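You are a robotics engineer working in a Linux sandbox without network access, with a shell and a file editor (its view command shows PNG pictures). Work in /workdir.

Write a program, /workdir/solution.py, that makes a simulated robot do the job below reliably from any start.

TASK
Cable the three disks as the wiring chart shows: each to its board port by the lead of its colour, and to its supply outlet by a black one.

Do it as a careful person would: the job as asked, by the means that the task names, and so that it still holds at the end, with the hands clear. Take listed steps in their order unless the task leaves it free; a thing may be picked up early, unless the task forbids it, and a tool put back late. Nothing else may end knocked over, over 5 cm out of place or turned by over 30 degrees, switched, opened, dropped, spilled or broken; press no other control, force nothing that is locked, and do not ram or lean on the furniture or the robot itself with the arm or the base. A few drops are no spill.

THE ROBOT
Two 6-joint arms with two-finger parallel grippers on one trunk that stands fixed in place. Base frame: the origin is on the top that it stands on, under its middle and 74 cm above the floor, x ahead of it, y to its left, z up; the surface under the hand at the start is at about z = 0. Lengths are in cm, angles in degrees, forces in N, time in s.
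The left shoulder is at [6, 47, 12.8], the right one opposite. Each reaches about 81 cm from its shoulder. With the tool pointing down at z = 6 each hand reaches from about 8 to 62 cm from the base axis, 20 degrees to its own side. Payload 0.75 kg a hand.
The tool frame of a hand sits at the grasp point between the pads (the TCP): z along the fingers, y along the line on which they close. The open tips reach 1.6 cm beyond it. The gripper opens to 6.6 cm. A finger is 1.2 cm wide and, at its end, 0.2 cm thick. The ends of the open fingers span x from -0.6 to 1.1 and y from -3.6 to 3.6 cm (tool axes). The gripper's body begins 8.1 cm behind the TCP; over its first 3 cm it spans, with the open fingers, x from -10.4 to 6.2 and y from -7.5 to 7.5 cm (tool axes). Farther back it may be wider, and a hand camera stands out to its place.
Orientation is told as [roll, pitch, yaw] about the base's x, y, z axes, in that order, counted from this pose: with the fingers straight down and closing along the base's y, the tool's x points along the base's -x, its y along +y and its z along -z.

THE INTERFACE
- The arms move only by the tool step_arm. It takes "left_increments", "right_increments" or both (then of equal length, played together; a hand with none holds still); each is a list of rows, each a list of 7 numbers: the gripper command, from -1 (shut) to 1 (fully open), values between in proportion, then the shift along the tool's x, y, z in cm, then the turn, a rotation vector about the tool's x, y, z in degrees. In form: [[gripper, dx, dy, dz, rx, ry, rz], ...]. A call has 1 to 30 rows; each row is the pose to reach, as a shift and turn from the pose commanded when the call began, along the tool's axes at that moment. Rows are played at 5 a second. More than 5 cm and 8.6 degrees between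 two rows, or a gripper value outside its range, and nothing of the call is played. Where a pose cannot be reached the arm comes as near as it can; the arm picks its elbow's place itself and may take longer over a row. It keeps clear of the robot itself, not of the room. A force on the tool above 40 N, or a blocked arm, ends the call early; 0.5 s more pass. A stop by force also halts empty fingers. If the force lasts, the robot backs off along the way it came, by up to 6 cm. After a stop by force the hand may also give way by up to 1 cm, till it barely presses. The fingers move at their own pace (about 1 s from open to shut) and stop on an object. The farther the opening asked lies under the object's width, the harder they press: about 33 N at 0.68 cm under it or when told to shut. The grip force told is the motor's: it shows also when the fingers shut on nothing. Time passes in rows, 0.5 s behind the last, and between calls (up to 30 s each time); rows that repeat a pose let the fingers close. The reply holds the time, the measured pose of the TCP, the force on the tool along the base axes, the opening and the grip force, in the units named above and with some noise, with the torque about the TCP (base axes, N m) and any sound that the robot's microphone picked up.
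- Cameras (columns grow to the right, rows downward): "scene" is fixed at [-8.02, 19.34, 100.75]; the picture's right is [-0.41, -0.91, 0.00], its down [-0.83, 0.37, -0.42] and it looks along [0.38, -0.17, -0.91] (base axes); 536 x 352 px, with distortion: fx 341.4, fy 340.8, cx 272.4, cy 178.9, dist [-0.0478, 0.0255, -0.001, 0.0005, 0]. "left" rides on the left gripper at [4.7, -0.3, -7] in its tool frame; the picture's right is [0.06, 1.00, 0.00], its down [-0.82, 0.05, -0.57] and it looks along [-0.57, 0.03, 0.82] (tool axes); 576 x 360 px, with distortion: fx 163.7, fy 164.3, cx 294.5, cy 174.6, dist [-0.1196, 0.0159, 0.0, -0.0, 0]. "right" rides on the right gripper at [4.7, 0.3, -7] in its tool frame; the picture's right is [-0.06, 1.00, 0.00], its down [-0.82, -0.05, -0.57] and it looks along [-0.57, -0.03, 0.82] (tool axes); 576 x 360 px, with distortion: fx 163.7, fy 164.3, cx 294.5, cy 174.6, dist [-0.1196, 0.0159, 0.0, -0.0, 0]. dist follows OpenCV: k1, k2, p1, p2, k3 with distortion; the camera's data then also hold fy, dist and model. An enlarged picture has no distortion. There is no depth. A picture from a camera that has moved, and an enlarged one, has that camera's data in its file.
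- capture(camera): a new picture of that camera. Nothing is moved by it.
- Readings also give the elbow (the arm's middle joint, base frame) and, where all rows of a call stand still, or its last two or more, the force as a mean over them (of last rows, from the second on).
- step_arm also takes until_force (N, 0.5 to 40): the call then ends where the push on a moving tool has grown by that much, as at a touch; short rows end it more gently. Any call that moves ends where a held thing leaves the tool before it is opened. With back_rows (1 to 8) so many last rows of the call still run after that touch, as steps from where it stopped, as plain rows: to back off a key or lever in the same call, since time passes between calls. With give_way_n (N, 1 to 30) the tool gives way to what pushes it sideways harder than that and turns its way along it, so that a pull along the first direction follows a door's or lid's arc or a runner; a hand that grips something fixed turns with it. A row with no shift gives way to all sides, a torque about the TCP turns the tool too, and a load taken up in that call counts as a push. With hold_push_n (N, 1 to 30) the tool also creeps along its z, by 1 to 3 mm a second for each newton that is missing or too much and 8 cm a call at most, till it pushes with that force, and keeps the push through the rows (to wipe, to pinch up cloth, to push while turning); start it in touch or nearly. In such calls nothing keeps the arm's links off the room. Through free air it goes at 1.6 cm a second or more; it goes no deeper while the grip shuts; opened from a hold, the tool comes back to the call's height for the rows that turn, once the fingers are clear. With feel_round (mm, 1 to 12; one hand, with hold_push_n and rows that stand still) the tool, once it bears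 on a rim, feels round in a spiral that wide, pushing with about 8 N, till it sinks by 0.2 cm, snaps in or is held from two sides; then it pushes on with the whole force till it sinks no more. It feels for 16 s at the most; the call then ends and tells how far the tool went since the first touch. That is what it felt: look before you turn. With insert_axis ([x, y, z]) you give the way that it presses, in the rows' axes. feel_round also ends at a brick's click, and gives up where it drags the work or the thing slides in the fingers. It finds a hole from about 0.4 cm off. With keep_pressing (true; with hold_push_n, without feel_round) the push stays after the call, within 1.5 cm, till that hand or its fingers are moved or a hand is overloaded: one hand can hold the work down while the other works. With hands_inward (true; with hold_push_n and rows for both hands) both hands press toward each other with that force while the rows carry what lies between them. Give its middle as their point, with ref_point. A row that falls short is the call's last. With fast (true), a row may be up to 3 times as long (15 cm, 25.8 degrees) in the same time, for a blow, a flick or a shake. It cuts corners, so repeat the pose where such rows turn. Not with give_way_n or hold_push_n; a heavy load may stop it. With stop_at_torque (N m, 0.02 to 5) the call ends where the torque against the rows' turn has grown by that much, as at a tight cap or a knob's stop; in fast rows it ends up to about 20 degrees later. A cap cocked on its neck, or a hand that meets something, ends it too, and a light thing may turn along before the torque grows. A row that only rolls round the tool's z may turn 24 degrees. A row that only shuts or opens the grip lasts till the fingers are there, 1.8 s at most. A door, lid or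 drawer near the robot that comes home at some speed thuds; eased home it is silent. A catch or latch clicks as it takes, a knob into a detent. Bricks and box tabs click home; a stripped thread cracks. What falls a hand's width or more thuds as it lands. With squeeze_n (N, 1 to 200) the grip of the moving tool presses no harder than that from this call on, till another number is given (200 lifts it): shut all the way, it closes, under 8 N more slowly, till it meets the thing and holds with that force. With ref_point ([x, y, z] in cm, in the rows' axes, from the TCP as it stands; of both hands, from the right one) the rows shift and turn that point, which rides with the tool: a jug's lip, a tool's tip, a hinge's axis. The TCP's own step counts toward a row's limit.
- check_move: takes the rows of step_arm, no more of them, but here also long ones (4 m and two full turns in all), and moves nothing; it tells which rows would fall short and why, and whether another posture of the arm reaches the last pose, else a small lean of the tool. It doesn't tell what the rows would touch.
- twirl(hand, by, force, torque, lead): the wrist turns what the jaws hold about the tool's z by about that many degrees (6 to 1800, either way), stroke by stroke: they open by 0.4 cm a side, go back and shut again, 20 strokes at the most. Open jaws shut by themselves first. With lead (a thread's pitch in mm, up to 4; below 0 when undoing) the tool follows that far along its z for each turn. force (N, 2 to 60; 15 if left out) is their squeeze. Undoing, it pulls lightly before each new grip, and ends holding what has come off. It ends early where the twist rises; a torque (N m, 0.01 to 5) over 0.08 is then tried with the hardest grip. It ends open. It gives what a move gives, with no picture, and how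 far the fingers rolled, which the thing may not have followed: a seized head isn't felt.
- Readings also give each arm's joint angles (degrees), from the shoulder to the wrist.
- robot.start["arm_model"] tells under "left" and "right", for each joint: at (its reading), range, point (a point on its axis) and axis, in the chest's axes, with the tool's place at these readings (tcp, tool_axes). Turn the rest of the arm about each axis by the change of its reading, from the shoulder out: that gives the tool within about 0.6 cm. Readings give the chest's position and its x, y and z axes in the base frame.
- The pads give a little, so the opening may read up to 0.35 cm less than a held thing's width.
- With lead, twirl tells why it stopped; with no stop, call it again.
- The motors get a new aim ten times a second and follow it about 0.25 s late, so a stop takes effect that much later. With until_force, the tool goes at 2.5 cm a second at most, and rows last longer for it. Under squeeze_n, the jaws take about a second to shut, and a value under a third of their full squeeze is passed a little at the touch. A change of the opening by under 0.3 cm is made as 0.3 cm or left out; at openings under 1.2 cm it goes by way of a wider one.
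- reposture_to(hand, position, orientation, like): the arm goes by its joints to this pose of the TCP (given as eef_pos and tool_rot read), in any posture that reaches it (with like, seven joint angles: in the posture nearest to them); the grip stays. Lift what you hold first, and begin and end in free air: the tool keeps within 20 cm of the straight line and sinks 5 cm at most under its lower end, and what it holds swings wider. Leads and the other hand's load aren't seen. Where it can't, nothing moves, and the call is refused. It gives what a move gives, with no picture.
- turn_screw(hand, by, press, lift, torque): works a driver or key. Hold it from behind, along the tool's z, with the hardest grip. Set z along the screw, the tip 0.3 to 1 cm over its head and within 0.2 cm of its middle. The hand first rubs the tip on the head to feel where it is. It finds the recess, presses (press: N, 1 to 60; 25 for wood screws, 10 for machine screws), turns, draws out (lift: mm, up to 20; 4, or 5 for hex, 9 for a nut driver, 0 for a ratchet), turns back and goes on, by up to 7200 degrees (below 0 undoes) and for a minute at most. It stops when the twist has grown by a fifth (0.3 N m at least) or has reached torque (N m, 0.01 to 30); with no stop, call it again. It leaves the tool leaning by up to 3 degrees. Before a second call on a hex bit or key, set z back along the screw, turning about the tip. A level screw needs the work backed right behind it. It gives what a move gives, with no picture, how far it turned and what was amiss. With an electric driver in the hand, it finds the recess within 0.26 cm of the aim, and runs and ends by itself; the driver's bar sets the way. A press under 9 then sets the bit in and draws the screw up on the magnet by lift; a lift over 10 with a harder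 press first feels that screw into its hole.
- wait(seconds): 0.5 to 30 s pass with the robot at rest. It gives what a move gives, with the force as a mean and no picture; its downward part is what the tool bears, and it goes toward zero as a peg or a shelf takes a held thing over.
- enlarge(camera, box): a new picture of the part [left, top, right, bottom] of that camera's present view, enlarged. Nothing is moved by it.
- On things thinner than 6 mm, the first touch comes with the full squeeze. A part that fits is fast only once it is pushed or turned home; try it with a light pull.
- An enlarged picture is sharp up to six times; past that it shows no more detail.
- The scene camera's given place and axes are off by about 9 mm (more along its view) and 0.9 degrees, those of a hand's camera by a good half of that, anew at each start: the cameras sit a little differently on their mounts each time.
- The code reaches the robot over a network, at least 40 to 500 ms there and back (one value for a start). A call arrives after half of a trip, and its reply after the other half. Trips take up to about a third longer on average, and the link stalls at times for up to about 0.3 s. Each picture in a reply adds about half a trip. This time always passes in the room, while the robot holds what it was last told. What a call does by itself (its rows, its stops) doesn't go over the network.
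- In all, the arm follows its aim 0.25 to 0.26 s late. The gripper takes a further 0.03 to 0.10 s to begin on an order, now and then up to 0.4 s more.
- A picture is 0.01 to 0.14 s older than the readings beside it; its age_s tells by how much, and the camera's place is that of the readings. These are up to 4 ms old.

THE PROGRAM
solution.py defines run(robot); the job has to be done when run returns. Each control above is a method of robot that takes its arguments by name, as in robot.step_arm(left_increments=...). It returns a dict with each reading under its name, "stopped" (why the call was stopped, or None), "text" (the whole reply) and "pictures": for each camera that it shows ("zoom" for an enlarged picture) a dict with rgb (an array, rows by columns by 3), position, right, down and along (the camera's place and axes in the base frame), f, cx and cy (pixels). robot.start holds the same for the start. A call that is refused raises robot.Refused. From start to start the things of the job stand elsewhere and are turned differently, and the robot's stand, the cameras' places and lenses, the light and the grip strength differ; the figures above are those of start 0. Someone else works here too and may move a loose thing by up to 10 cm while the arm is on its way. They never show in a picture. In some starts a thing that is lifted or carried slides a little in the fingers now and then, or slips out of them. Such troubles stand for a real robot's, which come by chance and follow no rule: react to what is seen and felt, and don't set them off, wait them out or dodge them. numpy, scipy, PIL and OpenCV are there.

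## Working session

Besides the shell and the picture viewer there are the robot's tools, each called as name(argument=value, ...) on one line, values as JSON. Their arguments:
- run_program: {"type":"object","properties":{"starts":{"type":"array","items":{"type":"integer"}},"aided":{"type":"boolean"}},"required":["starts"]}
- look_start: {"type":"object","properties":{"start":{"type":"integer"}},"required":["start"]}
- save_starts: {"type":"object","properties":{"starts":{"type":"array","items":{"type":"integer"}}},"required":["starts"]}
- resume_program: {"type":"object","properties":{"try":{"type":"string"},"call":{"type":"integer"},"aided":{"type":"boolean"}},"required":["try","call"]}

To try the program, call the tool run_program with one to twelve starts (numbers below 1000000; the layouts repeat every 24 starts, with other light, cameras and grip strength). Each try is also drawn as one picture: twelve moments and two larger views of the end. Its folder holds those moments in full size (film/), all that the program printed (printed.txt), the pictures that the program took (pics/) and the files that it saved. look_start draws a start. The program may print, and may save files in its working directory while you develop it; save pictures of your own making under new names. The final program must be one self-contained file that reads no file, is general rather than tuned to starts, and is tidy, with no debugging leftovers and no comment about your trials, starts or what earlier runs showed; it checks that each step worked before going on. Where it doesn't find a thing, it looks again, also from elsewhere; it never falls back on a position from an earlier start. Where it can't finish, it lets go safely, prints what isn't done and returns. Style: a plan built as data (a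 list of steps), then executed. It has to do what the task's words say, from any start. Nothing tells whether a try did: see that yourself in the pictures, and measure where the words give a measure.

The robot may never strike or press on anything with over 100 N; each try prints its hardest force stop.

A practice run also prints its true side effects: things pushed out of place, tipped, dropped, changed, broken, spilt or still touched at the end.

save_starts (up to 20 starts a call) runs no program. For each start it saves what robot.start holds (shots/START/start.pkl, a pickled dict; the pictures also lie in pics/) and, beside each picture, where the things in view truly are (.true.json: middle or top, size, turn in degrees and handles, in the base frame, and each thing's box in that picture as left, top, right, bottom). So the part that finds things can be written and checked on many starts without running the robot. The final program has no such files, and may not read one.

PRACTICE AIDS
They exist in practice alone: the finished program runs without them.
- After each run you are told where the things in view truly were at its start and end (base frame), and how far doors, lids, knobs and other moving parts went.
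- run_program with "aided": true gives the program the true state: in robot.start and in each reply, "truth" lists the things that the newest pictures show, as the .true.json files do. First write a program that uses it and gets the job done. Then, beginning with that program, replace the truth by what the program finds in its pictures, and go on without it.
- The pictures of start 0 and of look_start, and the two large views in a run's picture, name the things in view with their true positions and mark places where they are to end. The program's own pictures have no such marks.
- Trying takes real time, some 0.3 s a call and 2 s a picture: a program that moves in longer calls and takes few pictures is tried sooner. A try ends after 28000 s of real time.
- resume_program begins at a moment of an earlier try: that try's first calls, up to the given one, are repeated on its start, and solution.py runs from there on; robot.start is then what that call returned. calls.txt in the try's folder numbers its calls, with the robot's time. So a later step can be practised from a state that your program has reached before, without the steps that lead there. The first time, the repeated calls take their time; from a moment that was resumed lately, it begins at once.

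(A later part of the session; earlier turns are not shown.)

```bash
cd /workdir && wc -l src/*.py && cat src/10_geometry.py src/50_arm.py src/55_room.py
```

```text
   171 src/10_geometry.py
   188 src/20_picture.py
    90 src/30_tray.py
   192 src/40_plug.py
    64 src/45_chart.py
   188 src/50_arm.py
   138 src/55_room.py
   160 src/60_body.py
   122 src/65_survey.py
   134 src/70_lead.py
   349 src/75_taking.py
   173 src/80_plugging.py
    69 src/90_plan.py
   109 src/95_job.py
  2147 total
"""Cable three disks to their board ports and supply outlets, as the wiring chart shows.

Lengths are in cm, angles in radians unless a name or a comment says otherwise.
Poses are 4 x 4 matrices.
"""
import collections
import copy
import itertools
import math
import re

import cv2
import numpy as np
from scipy import ndimage
from scipy.optimize import least_squares
from scipy.spatial.transform import Rotation

DEG = math.pi / 180
UP = np.array([0.0, 0.0, 1.0])


class Trouble(Exception):
    """A step did not work."""


def attempt(action, *arguments):
    """Tells whether an action went through without trouble."""
    try:
        action(*arguments)
    except Trouble as trouble:
        print(f"{action.__name__}: {trouble}")
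        return False
    return True


# ---------------------------------------------------------------- geometry

def unit(v):
    v = np.asarray(v, float)
    return v / np.linalg.norm(v)


def pose(position=(0, 0, 0), rotation=None):
    T = np.eye(4)
    T[:3, 3] = position
    if rotation is not None:
        T[:3, :3] = rotation
    return T


def inverse(T):
    return pose(-T[:3, :3].T @ T[:3, 3], T[:3, :3].T)


def apply(T, points):
    return np.asarray(points, float) @ T[:3, :3].T + T[:3, 3]


def shifted(T, shift):
    return pose(T[:3, 3] + shift, T[:3, :3])


def rot_in_plane(a, i, j):
    R = np.zeros(np.shape(a) + (3, 3))
    R[..., i, i] = R[..., j, j] = np.cos(a)
    R[..., j, i], R[..., i, j], R[..., 3 - i - j, 3 - i - j] = np.sin(a), -np.sin(a), 1.0
    return R


def rot_y(a):
    return rot_in_plane(a, 2, 0)


def rot_z(a):
    return rot_in_plane(a, 0, 1)


def pointing(azimuth, pitch):
    """Axes whose z points down, swung up by pitch toward the azimuth, with y level."""
    return rot_z(azimuth) @ rot_y(math.pi - pitch)


def rot(vector):
    return cv2.Rodrigues(np.asarray(vector, float))[0]


def rotvec(R):
    return Rotation.from_matrix(R).as_rotvec()


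def axes(z, y):
    """The rotation with this z axis whose y axis is nearest to y."""
    z = unit(z)
    y = unit(np.asarray(y, float) - z * np.dot(y, z))
    return np.column_stack([np.cross(y, z), y, z])


def heading(a):
    return np.array([math.cos(a), math.sin(a), 0.0])


def yaw_of(T):
    return math.atan2(T[1, 0], T[0, 0])


def wrap(a, period=2 * math.pi):
    return (a + period / 2) % period - period / 2


def difference(A, B):
    """Shift and turn from A to B, along A's axes."""
    D = inverse(A) @ B
    return np.r_[D[:3, 3], rotvec(D[:3, :3])]


def motion(d):
    return pose(d[:3], rot(d[3:]))


def between(A, B, t):
    return A @ motion(difference(A, B) * t)


def gap(A, B):
    """Distance and angle between two poses."""
    d = difference(A, B)
    return np.linalg.norm(d[:3]), np.linalg.norm(d[3:])


# ---------------------------------------------------------------- kinematics

UPPER_ARM, FOREARM, HAND, CRANK = math.hypot(30, 6), 30.0, 20.0, math.atan2(6, 30)
JOINT_LOW = np.array([-175, -104, 2, -175, -105, -175]) * DEG
JOINT_HIGH = np.array([175, 70, 178, 175, 126, 175]) * DEG


class Chain:
    """The six joints of one arm. sign is 1 for the right arm and -1 for its mirror image."""

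    def __init__(self, shoulder, sign):
        self.shoulder, self.sign = np.asarray(shoulder, float), sign

    def links(self, q):
        """Elbow, wrist, TCP and tool axes for one set of joint angles or for rows of them."""
        q = np.transpose(q)
        swing = rot_z(self.sign * q[0])
        elbow = self.shoulder + (swing @ rot_y(q[1] + CRANK))[..., 2] * UPPER_ARM
        forearm = swing @ rot_y(q[1] + q[2])
        wrist = elbow + forearm[..., 2] * FOREARM
        R = forearm @ rot_z(self.sign * q[3]) @ rot_y(q[4]) @ rot_z(self.sign * q[5])
        return elbow, wrist, wrist + R[..., 2] * HAND, R

    def tool(self, q):
        return pose(*self.links(q)[2:])

    def solve(self, T):
        """The two sets of joint angles that give the tool this pose, or none."""
        d = T[:3, 3] - T[:3, 2] * HAND - self.shoulder
        c = (d @ d - UPPER_ARM ** 2 - FOREARM ** 2) / (2 * UPPER_ARM * FOREARM)
        if abs(c) > 1:
            return []
        bend, swing = math.acos(c), math.atan2(d[1], d[0])
        lean = math.atan2(math.hypot(d[0], d[1]), d[2]) - math.atan2(
            FOREARM * math.sin(bend), UPPER_ARM + FOREARM * c)
        M = (rot_z(swing) @ rot_y(lean + bend)).T @ T[:3, :3]
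        return [np.array([self.sign * swing, lean - CRANK, bend + CRANK,
                          self.sign * math.atan2(k * M[1, 2], k * M[0, 2]),
                          k * math.acos(min(1.0, max(-1.0, M[2, 2]))),
                          self.sign * math.atan2(k * M[2, 1], -k * M[2, 0])]) for k in (1, -1)]


# ---------------------------------------------------------------- the arms

OPEN, TIP = 6.6, 1.6
FINGERS = pose((0.3, 0, 0.1))  # the hand's frame, on the fingers' middle line, in the tool frame
SIGHT = rot_y(-8 * DEG)[:, 2]  # the camera's line of sight past the fingers, in the tool's axes
# By how much the command must lead a joint that falls or rises, for friction and weight.
LEAD_FALLING = np.array([-0.12, -1.5, -0.6, -0.4, -0.35, -0.1]) * DEG
LEAD_RISING = np.array([0.12, -0.2, -0.2, 0.1, 0.3, 0.1]) * DEG
STIFFNESS = np.array([150, 250, 350, 70, 100, 20]) * 100  # of the joints, in N cm per radian
JOINT_MARGIN = np.array([4, 4, 22, 4, 4, 4]) * DEG
STRAIGHT_WRIST = 10 * DEG  # with the wrist bent less than this, the tool's pose doesn't fix the joints


def camera_pose(data):
    return pose(data["position"], Rotation.from_matrix(
        np.column_stack([data["right"], data["down"], data["along"]])).as_matrix())


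def finger_corners(opening, side):
    """The corners of a fingertip's outline as its camera sees it, from outside to inside."""
    y = opening / 2
    return [(1.02, side * (y + 1.57), TIP - 3), (0.52, side * y, TIP),
            (-0.52, side * y, TIP), (-2.0, side * (y + 0.41), TIP - 4)]


def finger_shape(opening):
    shape = Shape()
    for side in (1, -1):
        corners = finger_corners(opening, side)
        for edge, outside in zip(outline(corners), ((3, 0, 5), (0, 0, 5), (-2, 0, 0))):
            shape.add([edge], outside)
    return shape


class Arm:
    """One arm: what it was told, what it reads, and where its fingers and its camera truly are.

    The true joint angles are the readings plus offsets; bend leads from the tool frame that they
    give to the hand's frame at the fingers; mount is the camera's pose in the hand's frame."""

    def __init__(self, side, start):
        self.side, self.lens = side, start["pictures"][side]
        shoulder = np.add(start["chest position"], start["arm_model"][side]["point"][1])
        self.chain = Chain(shoulder, 1 if side == "right" else -1)
        self.offsets, self.bend = np.zeros(6), FINGERS
        self.read(start)
        self.given_mount = inverse(self.reading) @ camera_pose(self.lens)
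        self.mount = inverse(FINGERS) @ self.given_mount
        self.opening, self.load, self.miss = OPEN, np.zeros(3), np.eye(4)
        self.take_command(self.reading, self.joints)

    def read(self, reply):
        def value(name):
            return np.array(reply[f"{self.side}_{name}"], float)

        turn = Rotation.from_euler("xyz", value("tool_rot"), degrees=True).as_matrix()
        self.reading = pose(value("eef_pos"), turn @ pointing(0, 0))
        self.joints = np.delete(value("joint angles"), 2) * DEG
        self.width, self.force = float(value("gripper_width")), value("contact_force")

    def take_command(self, tool, near):
        """Note that the arm is told to be at this pose of the tool, with its joints near these."""
        self.command, self.lead, self.strain = tool, np.zeros(6), np.zeros(6)
        self.told = next((q for q in self.chain.solve(tool) if np.abs(q - near).max() < 5 * DEG), near)

    def truly(self, reading, joints):
        """The hand's pose for a reading of the tool's pose and of the joints."""
        return reading @ inverse(self.chain.tool(joints)) @ self.hand_at(joints + self.offsets)

    def hand_at(self, angles):
        return self.chain.tool(angles) @ self.bend

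    @property
    def hand(self):
        return self.truly(self.reading, self.joints)

    @property
    def aim(self):
        """The true joint angles that the present command stands for."""
        return self.told + self.offsets

    def postures(self, hand, near=None, slack=1.0):
        """The joint angles within range that put the hand at this pose, nearest first."""
        near = self.aim if near is None else near
        low, high = JOINT_LOW + JOINT_MARGIN * slack, JOINT_HIGH - 4 * DEG * slack
        found = [q for q in self.chain.solve(hand @ inverse(self.bend))
                 if (q - self.offsets > low).all() and (q - self.offsets < high).all()
                 and abs(q[4] - self.offsets[4]) > STRAIGHT_WRIST + 5 * DEG * slack]
        return sorted(found, key=lambda q: np.abs(q - near).sum())

    def track(self, hands, start=None, slack=1.0):
        """Joint angles along straight lines through these poses, or None if the arm can't follow."""
        path = [self.aim if start is None else start]
        for goal in hands:
            origin = self.hand_at(path[-1])
            distance, angle = gap(origin, goal)
            count = math.ceil(max(distance / 1.5, angle / (5 * DEG), 1))
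            for k in range(1, count + 1):
                found = self.postures(between(origin, goal, k / count), path[-1], slack)
                if not found or np.abs(found[0] - path[-1]).max() > 35 * DEG:
                    return None
                path.append(found[0])

    def strain_for(self, point, force):
        """By how much the joints' commands must lead them for the hand to press at a point of its frame."""
        moves = [apply(self.hand_at(self.aim + step), point) - apply(self.hand_at(self.aim), point) for step in 1e-4 * np.eye(6)]
        return np.array(moves) @ force / 1e-4 / STIFFNESS

    def rows(self, path, strains):
        """Rows of step_arm for a path of true joint angles, and the state after the last of them."""
        told, lead, rows = self.told, self.lead, []
        for angles, strain in zip(path, strains):
            lead = np.clip(lead + 3 * (angles - self.offsets - told), LEAD_FALLING, LEAD_RISING)
            told = angles - self.offsets
            command = self.chain.tool(told + lead + strain)
            step = difference(self.command, command)
            rows.append([self.opening / OPEN * 2 - 1, *step[:3].tolist(), *(step[3:] / DEG).tolist()])
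        return rows, (told, lead, strain, command)

    def watching(self, target, azimuth, pitch, distance):
        """The hand's pose in which its camera looks past the fingers at a target."""
        R = pointing(azimuth, pitch)
        return pose(target - R @ (self.mount[:3, 3] + distance * SIGHT), R)

    def frame(self, points):
        """The box round these points in the camera's own picture."""
        lens = self.lens
        local = apply(inverse(self.hand @ self.mount), points)
        xy = local[:, :2] / np.maximum(local[:, 2:], 1.0)
        r2 = np.minimum((xy ** 2).sum(1, keepdims=True), 6)
        pixels = xy * (1 + lens["dist"][0] * r2 + lens["dist"][1] * r2 ** 2) * lens["f"] + (lens["cx"], lens["cy"])
        size = np.array(lens["rgb"].shape[1::-1], float)
        low, high = np.clip(pixels.min(0), 0, size), np.clip(pixels.max(0), 0, size)
        half = size * max(((high - low) / size).max(), 1 / 6) / 2
        middle = np.clip((low + high) / 2, half, size - half)
        return np.r_[middle - half, middle + half].tolist()

    def cover_fingers(self, picture):
        for side in (1, -1):
            corners = picture.pixels(apply(inverse(self.mount), finger_corners(self.width, side)))
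            inner = corners[3] + unit(corners[3] - corners[2]) * 1500
            polygon = np.vstack([corners[0] + (side * 1500, 0), corners, inner, inner + (side * 1500, 0)])
            polygon = polygon.round().astype(np.int32)
            cv2.fillPoly(picture.covered, [polygon], 1)
            cv2.polylines(picture.covered, [polygon], True, 1, 5)

    def find_mount(self, pictures):
        """Tie the camera to the open fingers, from like pictures of them against unlike grounds."""
        first = pictures[0]
        rgb = np.max([picture.rgb for picture in pictures], axis=0)
        picture = Picture({"rgb": rgb, "f": first.f, "cx": first.centre[0], "cy": first.centre[1]}, self.given_mount)
        shape, best = finger_shape(self.width), (-1.0, None)
        for depth in np.arange(-2.0, 2.01, 0.2):
            place = pose((0, 0, depth)) @ inverse(self.given_mount) @ FINGERS
            slide, score = best_slide(shape, picture, place, 96)
            if score > best[0]:
                best = (score, shifted(place, (*(slide * apply(place, (0, 0, TIP))[2] / picture.f), 0)))
        spread = np.array([1, 1, 1, 0.02 * DEG, 0.02 * DEG, 0.02 * DEG])
        place, _ = fit_shape(shape, [(picture, np.eye(4))], best[1], spread, (12, 8, 6))
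        spread[3:] = 0.4 * DEG
        place, share = fit_shape(shape, [(picture, np.eye(4))], place, spread, (4, 3, 2))
        if share < 0.6:
            raise Trouble(f"the {self.side} camera doesn't show its fingers clearly")
        self.mount = inverse(place)


def calibrate(arms, sightings, tray):
    """Fit the arms' offsets and the tray's pose to sightings of the tray; returns that pose.

    A sighting holds the arm, its reading, its joint readings and the tray's pose in its camera."""
    spread = np.r_[[0.6, 0.3, 0.5, 1, 1, 1], [0.15] * 3, [0.3] * 3] * np.r_[[2 * DEG] * 6, [1] * 3, [DEG] * 3]
    middle = pose((0, 0, 4))

    def adopt(x):
        for arm, part in zip(arms, x[4:].reshape(2, 12) * spread):
            arm.offsets, arm.bend = part[:6], FINGERS @ motion(part[6:])
        return pose((tray[0, 3] + x[0], tray[1, 3] + x[1], x[2]), rot_z(x[3] * DEG + yaw_of(tray)))

    def residuals(x):
        place = adopt(x) @ middle
        errors = np.array([difference(place, arm.truly(reading, joints) @ arm.mount @ seen @ middle)
                           for arm, reading, joints, seen in sightings]) / np.r_[[0.15] * 3, [0.35 * DEG] * 3]
        return np.r_[(errors / (1 + errors ** 2 / 9) ** 0.25).ravel(), x[2] / 0.2, x[4:]]

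    return adopt(least_squares(residuals, np.zeros(28), max_nfev=8).x)


# ---------------------------------------------------------------- free space

# Boxes that the arms keep out of: in the tray's frame, and in the base frame while that is unknown.
ON_TRAY = [PLATE[:5] + (BOARD[5],), HEAT_SINK, SUPPLY, (8.1, 9.7, -14.3, 14.3, 0, 12.0)]
BEHIND_TRAY = [(14.5, 60, -35, 28, 0, 14), (19, 60, -35, 28, 0, 24), (24, 60, -35, 28, 0, 36)]
UNKNOWN = [(12, 80, -45, 25, 0, 13), (45, 80, -45, 25, 0, 24), (50, 80, -45, 25, 0, 36)]
POLE = (np.zeros(3), np.array([-25.0, 0, 60]), 4.5)
TABLE_EDGE = -5.0


def hand_spheres(opening):
    """Spheres (x, y, z, radius) in the tool's axes that together stand for the hand."""
    y = opening / 2
    half = [(x, y + out, z, r) for width, out, z, r in (
        (0.4, 0.1, 1.4, 0.2), (0.9, 0.4, -0.2, 0.4), (1.4, 0.8, -2.2, 0.7), (2.0, 1.3, -4.8, 1.0))
        for x in (-width, width)]
    half += [(x, y, z, 0.8) for y in (1.4, 4.2, 6.9) for x, z in ((-1.6, -7.9), (1.6, -7.9), (-2.4, -9.3), (2.4, -9.3))]
    half += [(-10.9, 1.1, -11.0, 1.1), (-7.8, 1.1, -12.2, 1.4), (-10.4, 1.1, -13.4, 1.3), (0, 1, -13, 4), (0, 1, -18, 4)]
    return np.array(half + [(x, -y, z, r) for x, y, z, r in half] + [(5.1, 0, -8.1, 1.1)])


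def spheres(arm, angles, opening=None):
    """The centres of the spheres that stand for an arm, for rows of joint angles, and their radii.

    The hand is taken as it is, or as empty if an opening is given."""
    elbow, wrist, tcp, R = arm.chain.links(angles)
    hand = hand_spheres(opening) if opening else np.vstack([hand_spheres(max(arm.width, arm.opening)), (*arm.load, 0.3)])
    t = np.linspace(0.2, 1, 5)[:, None]
    centres = [tcp[:, None] + apply(arm.bend, hand[:, :3]) @ R.transpose(0, 2, 1),
               elbow[:, None] + t * (wrist - elbow)[:, None],
               arm.chain.shoulder + t * (elbow - arm.chain.shoulder)[:, None]]
    return np.concatenate(centres, 1), np.r_[hand[:, 3], [4.2] * 10]


def box_distances(boxes, points):
    boxes = np.asarray(boxes, float)
    beyond = np.maximum(boxes[:, 0::2] - points[..., None, :], points[..., None, :] - boxes[:, 1::2])
    return (np.linalg.norm(np.maximum(beyond, 0), axis=-1) + np.minimum(beyond.max(-1), 0)).min(-1)


class Room:
    """Tells how far the arms are from the furniture and from each other, and finds ways for them."""

    def __init__(self, arms):
        self.arms, self.tray, self.chart, self.wiring, self.lead = arms, None, None, [], None
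        self.feet = [(x - 9, x + 9, y - 9, y + 9, 0, 2) for x, y, _ in (arm.chain.shoulder for arm in arms)]
        self.random, self.doubt = np.random.default_rng(0), 0

    def best_first(self, options):
        """What follows the merit in each option, by falling merit. Doubt after troubles mixes them a little."""
        return [option[1] for option in sorted(options, key=lambda option: self.random.normal(-option[0], 0.3 * self.doubt))]

    def distances(self, points, wiring=False):
        """From points to the nearest thing that stands on the table."""
        foot, top, radius = POLE
        along = np.clip((points - foot) @ unit(top - foot), 0, None)
        pole = np.linalg.norm(points - foot - along[..., None] * unit(top - foot), axis=-1) - radius
        things = [(np.eye(4), self.feet + UNKNOWN * (self.tray is None))]
        if self.tray is not None:
            things.append((self.tray, ON_TRAY + self.wiring * wiring + BEHIND_TRAY * (self.chart is None)))
        if self.chart is not None:
            things += [(self.chart, [STAND]), (self.chart @ CARD, [SHEET])]
        return np.min([pole] + [box_distances(boxes, apply(inverse(place), points)) for place, boxes in things], axis=0)

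    def backdrop(self, eye, point):
        """By how much the line of sight misses dark things beyond a point."""
        ray = unit(point - eye)
        line = point + np.linspace(0.1, 1, 10)[:, None] * ray * point[2] / max(-ray[2], point[2] / 60)
        feet = np.array([arm.chain.shoulder for arm in self.arms]) * (1, 1, 0.5)
        return min(self.distances(line).min(), np.linalg.norm(line[:, None] - feet, axis=2).min() - 12,
                   line[-1, 0] - TABLE_EDGE + line[-1, 2])

    def clearance(self, paths, wiring=False, opening=None):
        """The least gap to the table and the things on it at each row of paths, a dict of rows of
        joint angles for the arms that move."""
        bodies = [spheres(arm, np.atleast_2d(rows), opening) for arm, rows in paths.items()]
        return np.min([(np.minimum(self.distances(centres, wiring), centres[..., 2]) - radii).min(1)
                       for centres, radii in bodies], axis=0)

    def apart(self, paths):
        """The least gap between the arms at each row of paths."""
        (a, ra), (b, rb) = (spheres(arm, np.atleast_2d(paths.get(arm, arm.aim))) for arm in self.arms)
        square = (a * a).sum(2)[:, :, None] + (b * b).sum(2)[:, None] - 2 * a @ b.transpose(0, 2, 1)
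        return (np.sqrt(np.maximum(square, 0)) - ra[:, None] - rb).min((1, 2))

    def margins(self, paths):
        """By how much the arms are clear of things, each other and the wiring, and the lead in hand is at ease."""
        clear = self.clearance(paths) - 2.5
        return np.array([clear, self.apart(paths) - 2.5, self.clearance(paths, True) if self.wiring else clear,
                         self.lead.slack(paths) if self.lead else clear])

    def way(self, goals):
        """Corners of a free way to goals, a dict of joint angles; None if there is none.

        Random trees grow from both ends till they meet. Near its ends a way needs no more room than there is."""
        arms, weights = list(goals), np.tile([45, 45, 35, 14, 20, 10], len(goals))
        start, end, low, high = (np.concatenate(rows) * weights for rows in zip(*(
            (arm.aim, goals[arm], JOINT_LOW + JOINT_MARGIN + arm.offsets, JOINT_HIGH - 4 * DEG + arm.offsets)
            for arm in arms)))

        def split(rows):
            return dict(zip(arms, np.split(np.array(rows) / weights, len(arms), axis=1)))

        def free_part(a, b):
            """The rows on the line from a to b up to the first that isn't free, and whether that is all of them."""
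            rows = np.linspace(a, b, int(np.linalg.norm(b - a) / 1.5) + 2)
            away = np.linalg.norm(rows[:, None] - [start, end], axis=2)
            free = (self.margins(split(rows)) > np.minimum((ends[:, None] + 0.08 * away).min(2), 0) - 0.3).all(0)
            return (rows, True) if free.all() else (rows[:free.argmin()], False)

        def grow(tree, target, reach):
            """Extend the branch that ends nearest to target. Returns it, and whether it has got there."""
            branch = tree[np.linalg.norm([branch[-1] for branch in tree] - target, axis=1).argmin()]
            rows, whole = free_part(branch[-1], branch[-1] + (target - branch[-1]) * min(
                1, reach / (np.linalg.norm(target - branch[-1]) + 1e-9)))
            if whole or len(rows) > 2:
                branch = branch + [rows[-1 if whole else -2]]
                tree.append(branch)
            return branch, whole

        def shortened(corners):
            for _ in range(60 * (len(corners) > 2)):
                at = np.sort(self.random.uniform(-0.3, len(corners) - 0.7, 2).clip(0, len(corners) - 1))
                a, b = rows_at(at, corners)
                if math.ceil(at[1]) - math.floor(at[0]) > 1 and free_part(a, b)[1]:
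                    corners = corners[:math.ceil(at[0])] + [a, b] + corners[math.floor(at[1]) + 1:]
            return split(corners)

        ends, trees = self.margins(split([start, end])), ([[start]], [[end]])
        if free_part(start, end)[1]:
            return split([start, end])
        for turn in range(1200):
            target = start + (end - start) * self.random.uniform() + self.random.normal(0, min(5 + turn / 12, 30), len(start))
            branch, _ = grow(trees[turn % 2], np.clip(target, low, high), 20)
            other, met = grow(trees[1 - turn % 2], branch[-1], math.inf)
            if met:
                return shortened((branch + other[-2::-1])[::-1 if turn % 2 else 1])
        return None
```

```bash
cd /workdir && cat src/60_body.py src/65_survey.py src/70_lead.py
```

```text
# ---------------------------------------------------------------- moving and looking

def cube(centre, half):
    return np.asarray(centre, float) + np.array(list(itertools.product((-1, 1), repeat=3))) * half


def rows_at(marks, rows):
    """Rows of numbers taken at marks that may lie between them."""
    return np.column_stack([np.interp(marks, np.arange(len(rows)), column) for column in np.transpose(rows)])


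def durations(paths, speed):
    """How many rows each step of paths, a dict of rows of joint angles, takes at this many cm a row."""
    needs = []
    for arm, rows in paths.items():
        _, _, tcp, R = arm.chain.links(rows)
        needs += [np.linalg.norm(np.diff(tcp, axis=0), axis=1) / speed,
                  np.linalg.norm(np.diff(R, axis=0), axis=(1, 2)) / math.sqrt(2) / (5.8 * DEG),
                  np.abs(np.diff(rows, axis=0)).max(1) / (9 * DEG)]
    return np.max(needs, axis=0) + 1e-6


def timed(paths, speed):
    """Rows along paths, a dict of corners in joint angles, that start and end gently."""
    count = len(next(iter(paths.values())))
    at = np.linspace(0, count - 1, max(60, 3 * count))
    total = np.r_[0, np.cumsum(durations({arm: rows_at(at, corners) for arm, corners in paths.items()}, speed))]
    t = np.linspace(0, 1, math.ceil(total[-1] * 1.4) + 1)[1:]
    marks = np.interp((t - 0.4 * np.sin(2 * math.pi * t) / (2 * math.pi)) * total[-1], total, at)
    return {arm: rows_at(marks, corners) for arm, corners in paths.items()}


class Body:
    """Both arms, with the moves and looks that the job is made of."""

    def __init__(self, robot):
        self.robot = robot
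        self.left, self.right = self.arms = [Arm(side, robot.start) for side in ("left", "right")]
        self.room, self.sightings, self.plugs, self.leads = Room(self.arms), [], [], {}
        self.heard = collections.Counter()
        self.in_step = False  # whether the arms' commands are known exactly

    def other(self, arm):
        return self.right if arm is self.left else self.left

    def call(self, control, **arguments):
        """Use one of the robot's controls, and take in the readings of its reply."""
        try:
            reply = getattr(self.robot, control)(**arguments)
        except self.robot.Refused as refusal:
            raise Trouble(f"{control} was refused: {refusal}") from refusal
        self.heard.update(re.findall("snap|pop|thud", " ".join(re.findall("^heard:.*", reply["text"], re.M))))
        if "left_eef_pos" in reply:
            for arm in self.arms:
                arm.read(reply)
        return reply

    def verify(self, reply):
        """Raise Trouble if the robot has stopped or an arm isn't where it was told to be."""
        astray = [arm for arm in self.arms if gap(arm.reading, arm.chain.tool(arm.told))[0] > 3.5
                  or np.abs(arm.joints - arm.told).max() * min(1, abs(arm.told[4]) / STRAIGHT_WRIST / 3) > 12 * DEG]
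        if reply["stopped"] or astray:
            note("ASTRAY", reply["text"][:300], [(arm.side, arm.joints / DEG, arm.told / DEG) for arm in self.arms])
            self.in_step = False
            for arm in self.arms:
                arm.take_command(arm.reading, arm.joints)
            raise Trouble(reply["stopped"] or f"the {astray[0].side} arm hasn't followed")

    def reposture(self, arm, angles):
        """Move an arm by its joints to these true joint angles."""
        told = angles - arm.offsets
        tool = arm.chain.tool(told)
        turn = Rotation.from_matrix(tool[:3, :3] @ pointing(0, 0)).as_euler("xyz", degrees=True)
        reply = self.call("reposture_to", hand=arm.side, position=tool[:3, 3].tolist(), orientation=turn.tolist(),
                          like=np.insert(told / DEG, 2, 0).tolist())
        arm.take_command(tool, told)
        self.verify(reply)

    def play(self, paths, hold=0, strain=None):
        """Play paths, a dict of rows of true joint angles, and hold the last row.

        strain tells how the joints are to press. Steps too long for a row are divided. Where a
        wrist is nearly straight, the arms go by their joints."""
        pressing = np.zeros(6) if strain is None else strain
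        paths = {arm: np.vstack([np.r_[arm.aim, arm.strain]] + [np.r_[row, pressing] for row in [*rows] + [rows[-1]] * hold])
                 for arm, rows in paths.items()}
        needs = durations({arm: rows[:, :6] + rows[:, 6:] for arm, rows in paths.items()}, 3.3)
        marks = np.concatenate([np.linspace(k, k + 1, math.ceil(need - 0.02) or 1, endpoint=False) for k, need in enumerate(needs)])
        paths = {arm: rows_at(np.r_[marks, len(needs)], rows) for arm, rows in paths.items()}
        straight = np.any([np.abs(rows[:, 4] - arm.offsets[4]) < STRAIGHT_WRIST for arm, rows in paths.items()], axis=0)
        for by_joints, run in itertools.groupby(range(1, len(straight)), lambda row: straight[row - 1:row + 1].any()):
            run = list(run)
            for part in np.array_split(run, math.ceil(len(run) / (6 // len(paths) if by_joints else 30))):
                if by_joints:
                    for arm, rows in paths.items():
                        self.reposture(arm, rows[part[-1], :6])
                    continue
                parts = {arm: arm.rows(rows[part, :6], rows[part, 6:]) for arm, rows in paths.items()}
                reply = self.call("step_arm", **{f"{arm.side}_increments": rows for arm, (rows, _) in parts.items()})
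                for arm, (_, state) in parts.items():
                    arm.told, arm.lead, arm.strain, arm.command = state
                self.verify(reply)

    def travel(self, *choices):
        """Take arms round whatever is in the way to the first of these goals that they can get to.

        A goal is a dict of joint angles."""
        for goals in choices:
            corners = self.room.way(goals)
            if corners is not None:
                self.play(timed(corners, 2.5 if any(arm.opening == 0 for arm in goals) else 3.2), hold=1)
                if not self.in_step:
                    for arm in self.arms:
                        self.reposture(arm, arm.aim)
                    self.in_step = True
                return goals
        raise Trouble("there is no free way for the arm")

    def glide(self, arm, *hands, speed=2.5):
        """Move the hand on straight lines through these poses."""
        path = arm.track(hands, slack=0.3)
        if path is None:
            raise Trouble(f"the {arm.side} arm can't reach")
        self.play(timed({arm: path}, speed), hold=1)

    def nudge(self, arm, goal, speed=1.2):
        """Move the hand by what it lacks to this pose."""
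        self.glide(arm, goal @ inverse(arm.hand) @ arm.hand_at(arm.aim), speed=speed)

    def grip(self, arm, opening):
        arm.opening = float(np.clip(opening, 0, OPEN))
        row = [arm.opening / OPEN * 2 - 1] + [0.0] * 6
        self.verify(self.call("step_arm", **{f"{arm.side}_increments": [row] * 3}))

    def wait(self, seconds):
        self.call("wait", seconds=seconds)

    def look(self, arm, points=None, box=None):
        """An enlarged picture of these points, with the fingers and the other arm marked as covering."""
        data = self.call("enlarge", camera=arm.side, box=box or arm.frame(points))["pictures"]["zoom"]
        arm.reading = camera_pose(data) @ inverse(arm.given_mount)
        picture = Picture(data, arm.hand @ arm.mount)
        arm.cover_fingers(picture)
        other = self.other(arm)
        centres, radii = spheres(other, (other.joints + other.offsets)[None])
        for local, radius in zip(apply(inverse(picture.camera), centres[0]), radii):
            if local[2] > max(radius + 1, 0.3 * np.linalg.norm(local)):
                size = (radius + 0.4) * picture.f * np.linalg.norm(local) / local[2] ** 2
                cv2.circle(picture.covered, picture.pixels(local).round().astype(int).tolist(), round(size), 1, -1)
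        return picture

    def free_posture(self, arm, hands, margin):
        """The joint angles for the first of these poses that is in reach and in free space."""
        for hand in hands:
            for angles in arm.postures(hand):
                if self.room.margins({arm: angles[None]}).min() > margin:
                    return angles
        return None


# ---------------------------------------------------------------- getting to know the place

FINGER_BOX = [186, 66, 402, 201]
REST = np.array([12, -22, 105, 0, 88, 12]) * DEG


def rest(body, *arms):
    body.travel({arm: REST + arm.offsets for arm in arms})


def outward(arm):
    """The azimuth from the middle of the table to the arm's own side."""
    return -arm.chain.sign * 90 * DEG


def watch(body, arm, target, azimuth, pitch, distance):
    """Bring the camera to about this view of a target. Tells whether there is such a view."""
    hands = (arm.watching(target, azimuth + turn * DEG, pitch + tilt * DEG, distance * stretch)
             for stretch in (1, 1.2, 0.85, 1.45) for tilt in (0, -12, 12, -25, 25)
             for turn in (0, -20, 20, -45, 45, -75, 75))
    angles = body.free_posture(arm, hands, 1.0)
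    if angles is not None:
        body.travel({arm: angles})
    return angles is not None


def sight_tray(body, arm, picture):
    """Find the tray in a picture and use that to correct the arm's model. Tells whether it did."""
    room, share = body.room, 0.0
    if any(sighting[0] is arm for sighting in body.sightings):
        slide, _ = best_slide(TRAY, picture, inverse(picture.camera) @ room.tray, 32)
        turn = pose(rotation=rot(np.array([-slide[1], slide[0], 0]) / picture.f))
        tray, share = fit_shape(TRAY, [(picture, picture.camera)], picture.camera @ turn @ inverse(picture.camera) @ room.tray,
                                np.array([1, 1, 1, 2 * DEG, 2 * DEG, 2 * DEG]), (9, 7, 5, 4, 3, 2, 2))
    if share < 0.55:
        tray, share = find_tray(picture, picture.on_level(picture.size / 2, 4)[:2])
    if share < 0.55:
        return False
    body.sightings.append((arm, arm.reading, arm.joints, inverse(picture.camera) @ tray))
    room.tray = calibrate(body.arms, body.sightings, tray if room.tray is None else room.tray)
    return True


def tray_points(tray):
    return apply(tray, cube((0, 0, 6), (12, 17, 6)))


def locate_tray(body):
    """Look for the tray from above, in one place after another."""
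    for arm, x, y in ((body.right, 28, -8), (body.left, 28, 4), (body.right, 28, -24), (body.left, 28, 18),
                      (body.right, 16, -14), (body.left, 16, 8), (body.right, 40, -14)):
        if watch(body, arm, (x, y, 0), 0, 0, 40):
            if sight_tray(body, arm, body.look(arm, cube((x, y, 0), (13, 34, 0)))):
                return
            rest(body, arm)
    raise Trouble("the tray is nowhere to be seen")


def learn_arm(body, arm):
    """Look at the tray and at the fingers in several postures, and correct the arm's model by that."""
    side, fingers, seen = -arm.chain.sign, [], 0
    rest(body, body.other(arm))
    for target, azimuth, pitch, distance in (
            ((-3, 0, 3), -20 * side, 12, 32), ((-2, 2 * side, 4), -55 * side, 28, 28), ((0, 1 * side, 4), 90 * side, -32, 32),
            ((1, 4 * side, 5), -8 * side, 42, 25), ((-2, 0, 4), 50 * side, -10, 30)):
        tray = body.room.tray
        if watch(body, arm, apply(tray, target), yaw_of(tray) + azimuth * DEG, pitch * DEG, distance):
            seen += sight_tray(body, arm, body.look(arm, tray_points(tray)))
            fingers.append(body.look(arm, box=FINGER_BOX))
    if seen < 2:
        raise Trouble(f"the {arm.side} camera doesn't find the tray")
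    arm.find_mount(fingers)
    body.room.tray = calibrate(body.arms, body.sightings, body.room.tray)


def study_chart(body):
    """Find the chart behind the tray and return the wiring that it shows."""
    room = body.room
    for arm, y, azimuth, pitch, distance in ((body.right, -5, 5, 48, 40), (body.left, 0, -10, 48, 40),
                                             (body.right, -12, 0, 60, 34), (body.left, 6, -20, 60, 34),
                                             (body.right, 4, 20, 36, 34), (body.left, -8, -30, 36, 34)):
        rest(body, body.other(arm))
        card = (room.tray @ pose((21, y, 0)) if room.chart is None else room.chart) @ CARD
        if watch(body, arm, apply(card, (0, -14, 0)), yaw_of(room.tray) + azimuth * DEG, pitch * DEG, distance):
            picture = body.look(arm, apply(card, cube((0, -14, 0), (30 if room.chart is None else 21, 13, 0))))
            chart = find_chart(picture, yaw_of(room.tray))
            if chart is not None:
                room.chart, wiring = chart, read_chart(picture, chart)
                if wiring:
                    return wiring
    raise Trouble("the wiring chart can't be read")


def scan(body, arm, colour, centre, turn):
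    """Look at a part of the table and note the plugs that lie there."""
    if not watch(body, arm, centre, outward(arm) + turn * DEG, -12 * DEG, 36):
        return
    picture = body.look(arm, cube(centre, (16, 13, 0)))

    def free(point):
        sight = np.linspace(point, picture.camera[:3, 3], 30)
        return point[0] > TABLE_EDGE and body.room.distances(sight).min() > 0

    for plug in plugs_on_table(picture, [colour], centre, (40, 34), free):
        same = [old for old in body.plugs if np.linalg.norm(middle_of(old.place) - middle_of(plug.place)) < 1.5]
        if plug.score > max([0.42] + [old.score for old in same]):
            body.plugs = [old for old in body.plugs if not any(old is other for other in same)] + [plug]


def scan_table(body, colour, turn):
    """Look round the tray till both plugs of a lead of this colour are found; after a trouble, on that whole side."""
    body.plugs = []
    for arm in body.arms if colour != "black" else body.arms[::-1]:
        rest(body, body.other(arm))
        for x, y in ((-2, 28), (-18, 14), (22, 25)):
            scan(body, arm, colour, apply(body.room.tray, (x, -arm.chain.sign * y, 0)) * (1, 1, 0), turn)
            if len(body.plugs) > 1 and {plug.kind for plug in body.plugs} == set(kinds_of(colour)) and not body.room.doubt:
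                return
        if body.plugs:
            return


# ---------------------------------------------------------------- leads

CABLE = 28.0  # from the back of one plug to the back of the other
STUB = 3.0  # how far a cable runs on straight from a plug or from the fingers
SPAN = CABLE - 2 * STUB - 1  # the most that may lie between those straight parts


def seat(x, y, top):
    """The pose in the tray's frame of a plug that is home in the socket with its mouth here."""
    return pose((x, y, top - NOSE), pointing(0, 0))


def curve(a, from_a, b, from_b):
    """Points along a cable that leaves a and b in these directions, for rows of each."""
    t = np.linspace(0, 1, 15)[:, None, None]
    straight = (1 - t) ** 2 * (1 + 2 * t) * a + t ** 2 * (3 - 2 * t) * b
    bulge, size = 3 * t * (1 - t) * ((1 - t) * from_a + t * from_b), np.array([14.0])
    for _ in range(4):
        length = np.linalg.norm(np.diff(straight + size[:, None] * bulge, axis=0), axis=2).sum(0)
        size = np.clip(size + 0.9 * (CABLE - length), 0, 20)
    return (straight + size[:, None] * bulge).transpose(1, 0, 2)


def passing(arm, angles, cable):
    """The gap between an arm and a cable, for rows of joint angles and of points along the cable."""
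    centres, radii = spheres(arm, angles)
    return (np.linalg.norm(centres[:, None] - cable[:, :, None], axis=3) - radii).min((1, 2))


class End:
    """One end of a lead.

    Its state is lying, hanging, seated, held (so that it can be put in), pinched (by its nose),
    lifted (held in any other way) or loose (free while the other end is seated). place is the
    plug's pose: in the hand of the arm that has it, if there is one."""

    def __init__(self, name, colour, kind, socket):
        self.name, self.colour, self.kind, self.socket = name, colour, kind, socket
        self.become("lying")

    def become(self, state, arm=None, place=None):
        self.state, self.arm, self.place = state, arm, place
        if arm is not None:
            arm.load = apply(place, (0, 0, -1))

    @property
    def plug(self):
        return self.place if self.arm is None else self.arm.hand @ self.place

    @property
    def looks(self):
        """The plug's shape as it shows."""
        return self.kind.sunk() if self.state == "seated" else self.kind

    @property
    def slant(self):
        """The angle from the fingers' direction to the nose's, toward the camera's side."""
        return math.atan2(self.place[0, 2], self.place[2, 2])

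    def anchor(self, paths, stub=STUB):
        """The point from which the cable runs free, at each row of paths."""
        point = apply(self.place, (0, 0, -LENGTH - stub))
        if self.arm is None:
            return point[None]
        _, _, tcp, R = self.arm.chain.links(np.atleast_2d(paths.get(self.arm, self.arm.aim)))
        return tcp + R @ apply(self.arm.bend, point)

    def unwound(self, paths, target):
        """How far the cable, led to target, is from winding round the fingers at each row of paths."""
        _, _, tcp, R = self.arm.chain.links(paths[self.arm])
        away = np.einsum("ri,rij->rj", target - tcp, R) * (np.sign(self.slant), 1, 1)
        winding = rot_y(np.linspace(abs(self.slant) + 12 * DEG, 162 * DEG, 6))[:, :, 2]
        return (np.arccos((away @ winding.T).max(1) / np.linalg.norm(away, axis=1)) / DEG - 32) / 5


class Lead:
    """A lead, with its end for the disk first."""

    def __init__(self, room, *ends):
        self.room, self.ends, self.colour = room, ends, ends[0].colour
        self.name = f"the {self.colour} lead from {ends[0].name} to {ends[1].name}"
        self.failures = collections.Counter()

    def other(self, end):
        return self.ends[end is self.ends[0]]

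    @property
    def fitted(self):
        return all(end.state == "seated" for end in self.ends)

    def cable(self, paths):
        """Points along the cable at each row of paths, while both ends are held or seated."""
        (a, b), (a1, b1) = ([end.anchor(paths, stub) for end in self.ends] for stub in (0, 1))
        return curve(a, a1 - a, b, b1 - b)

    def arch(self):
        """Boxes in the tray's frame in which the cable stands when both ends are seated."""
        points = apply(inverse(self.room.tray), self.cable({})[0, 3:-3:2])
        return [(x - 2.2, x + 2.2, y - 2.2, y + 2.2, 0, max(z + 2, 20)) for x, y, z in points]

    def slack(self, paths):
        """How far the lead is, at each row of paths, from being taut, caught or wound round a hand."""
        margins = [np.full(len(next(iter(paths.values()))), 9.0)]
        fixed = [end for end in self.ends if end.arm or end.state == "seated"]
        if len(fixed) == 2:
            a, b, cable = *(end.anchor(paths) for end in fixed), self.cable(paths)
            for end, target in zip(fixed, (b, a)):
                if end.arm in paths:
                    margins += [SPAN - np.linalg.norm(b - a, axis=1), end.unwound(paths, target)]
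        elif fixed and fixed[0].arm:
            a = fixed[0].anchor(paths)
            b = a - UP * (CABLE + LENGTH - STUB)
            cable = np.linspace(a, b, 12, axis=1)
            if fixed[0].arm in paths:
                margins += [self.room.distances(np.maximum(b, (-99, -99, 5)), True) - 4, b[:, 2] - 3,
                            fixed[0].unwound(paths, b)]
        else:
            return margins[0]
        margins += [passing(arm, paths[arm], cable) - 3 for arm in set(paths) - {end.arm for end in fixed}]
        return np.min(np.broadcast_arrays(*margins), axis=0)


def leads_for(room, wiring):
    """The leads, by disk and kind, for wiring, which tells each disk's colour, board port and supply outlet."""
    leads = {}
    for disk, (colour, port, outlet) in wiring.items():
        y = DISK_Y[disk - 1]
        leads[disk, "data"] = Lead(room, End(f"the data socket of disk {disk}", colour, DATA, seat(DISK_X, y + 1.8, 11.99)),
                                   End(f"board port {port}", colour, DATA, seat(0, PORT_Y[port - 1], 2.65)))
        leads[disk, "power"] = Lead(room, End(f"the power socket of disk {disk}", "black", WIDE, seat(DISK_X, y - 1.4, 11.99)),
                                    End(f"supply outlet {outlet}", "black", THICK, seat(-2.05, OUTLET_Y[outlet - 1], 7.96)))
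    return leads
```

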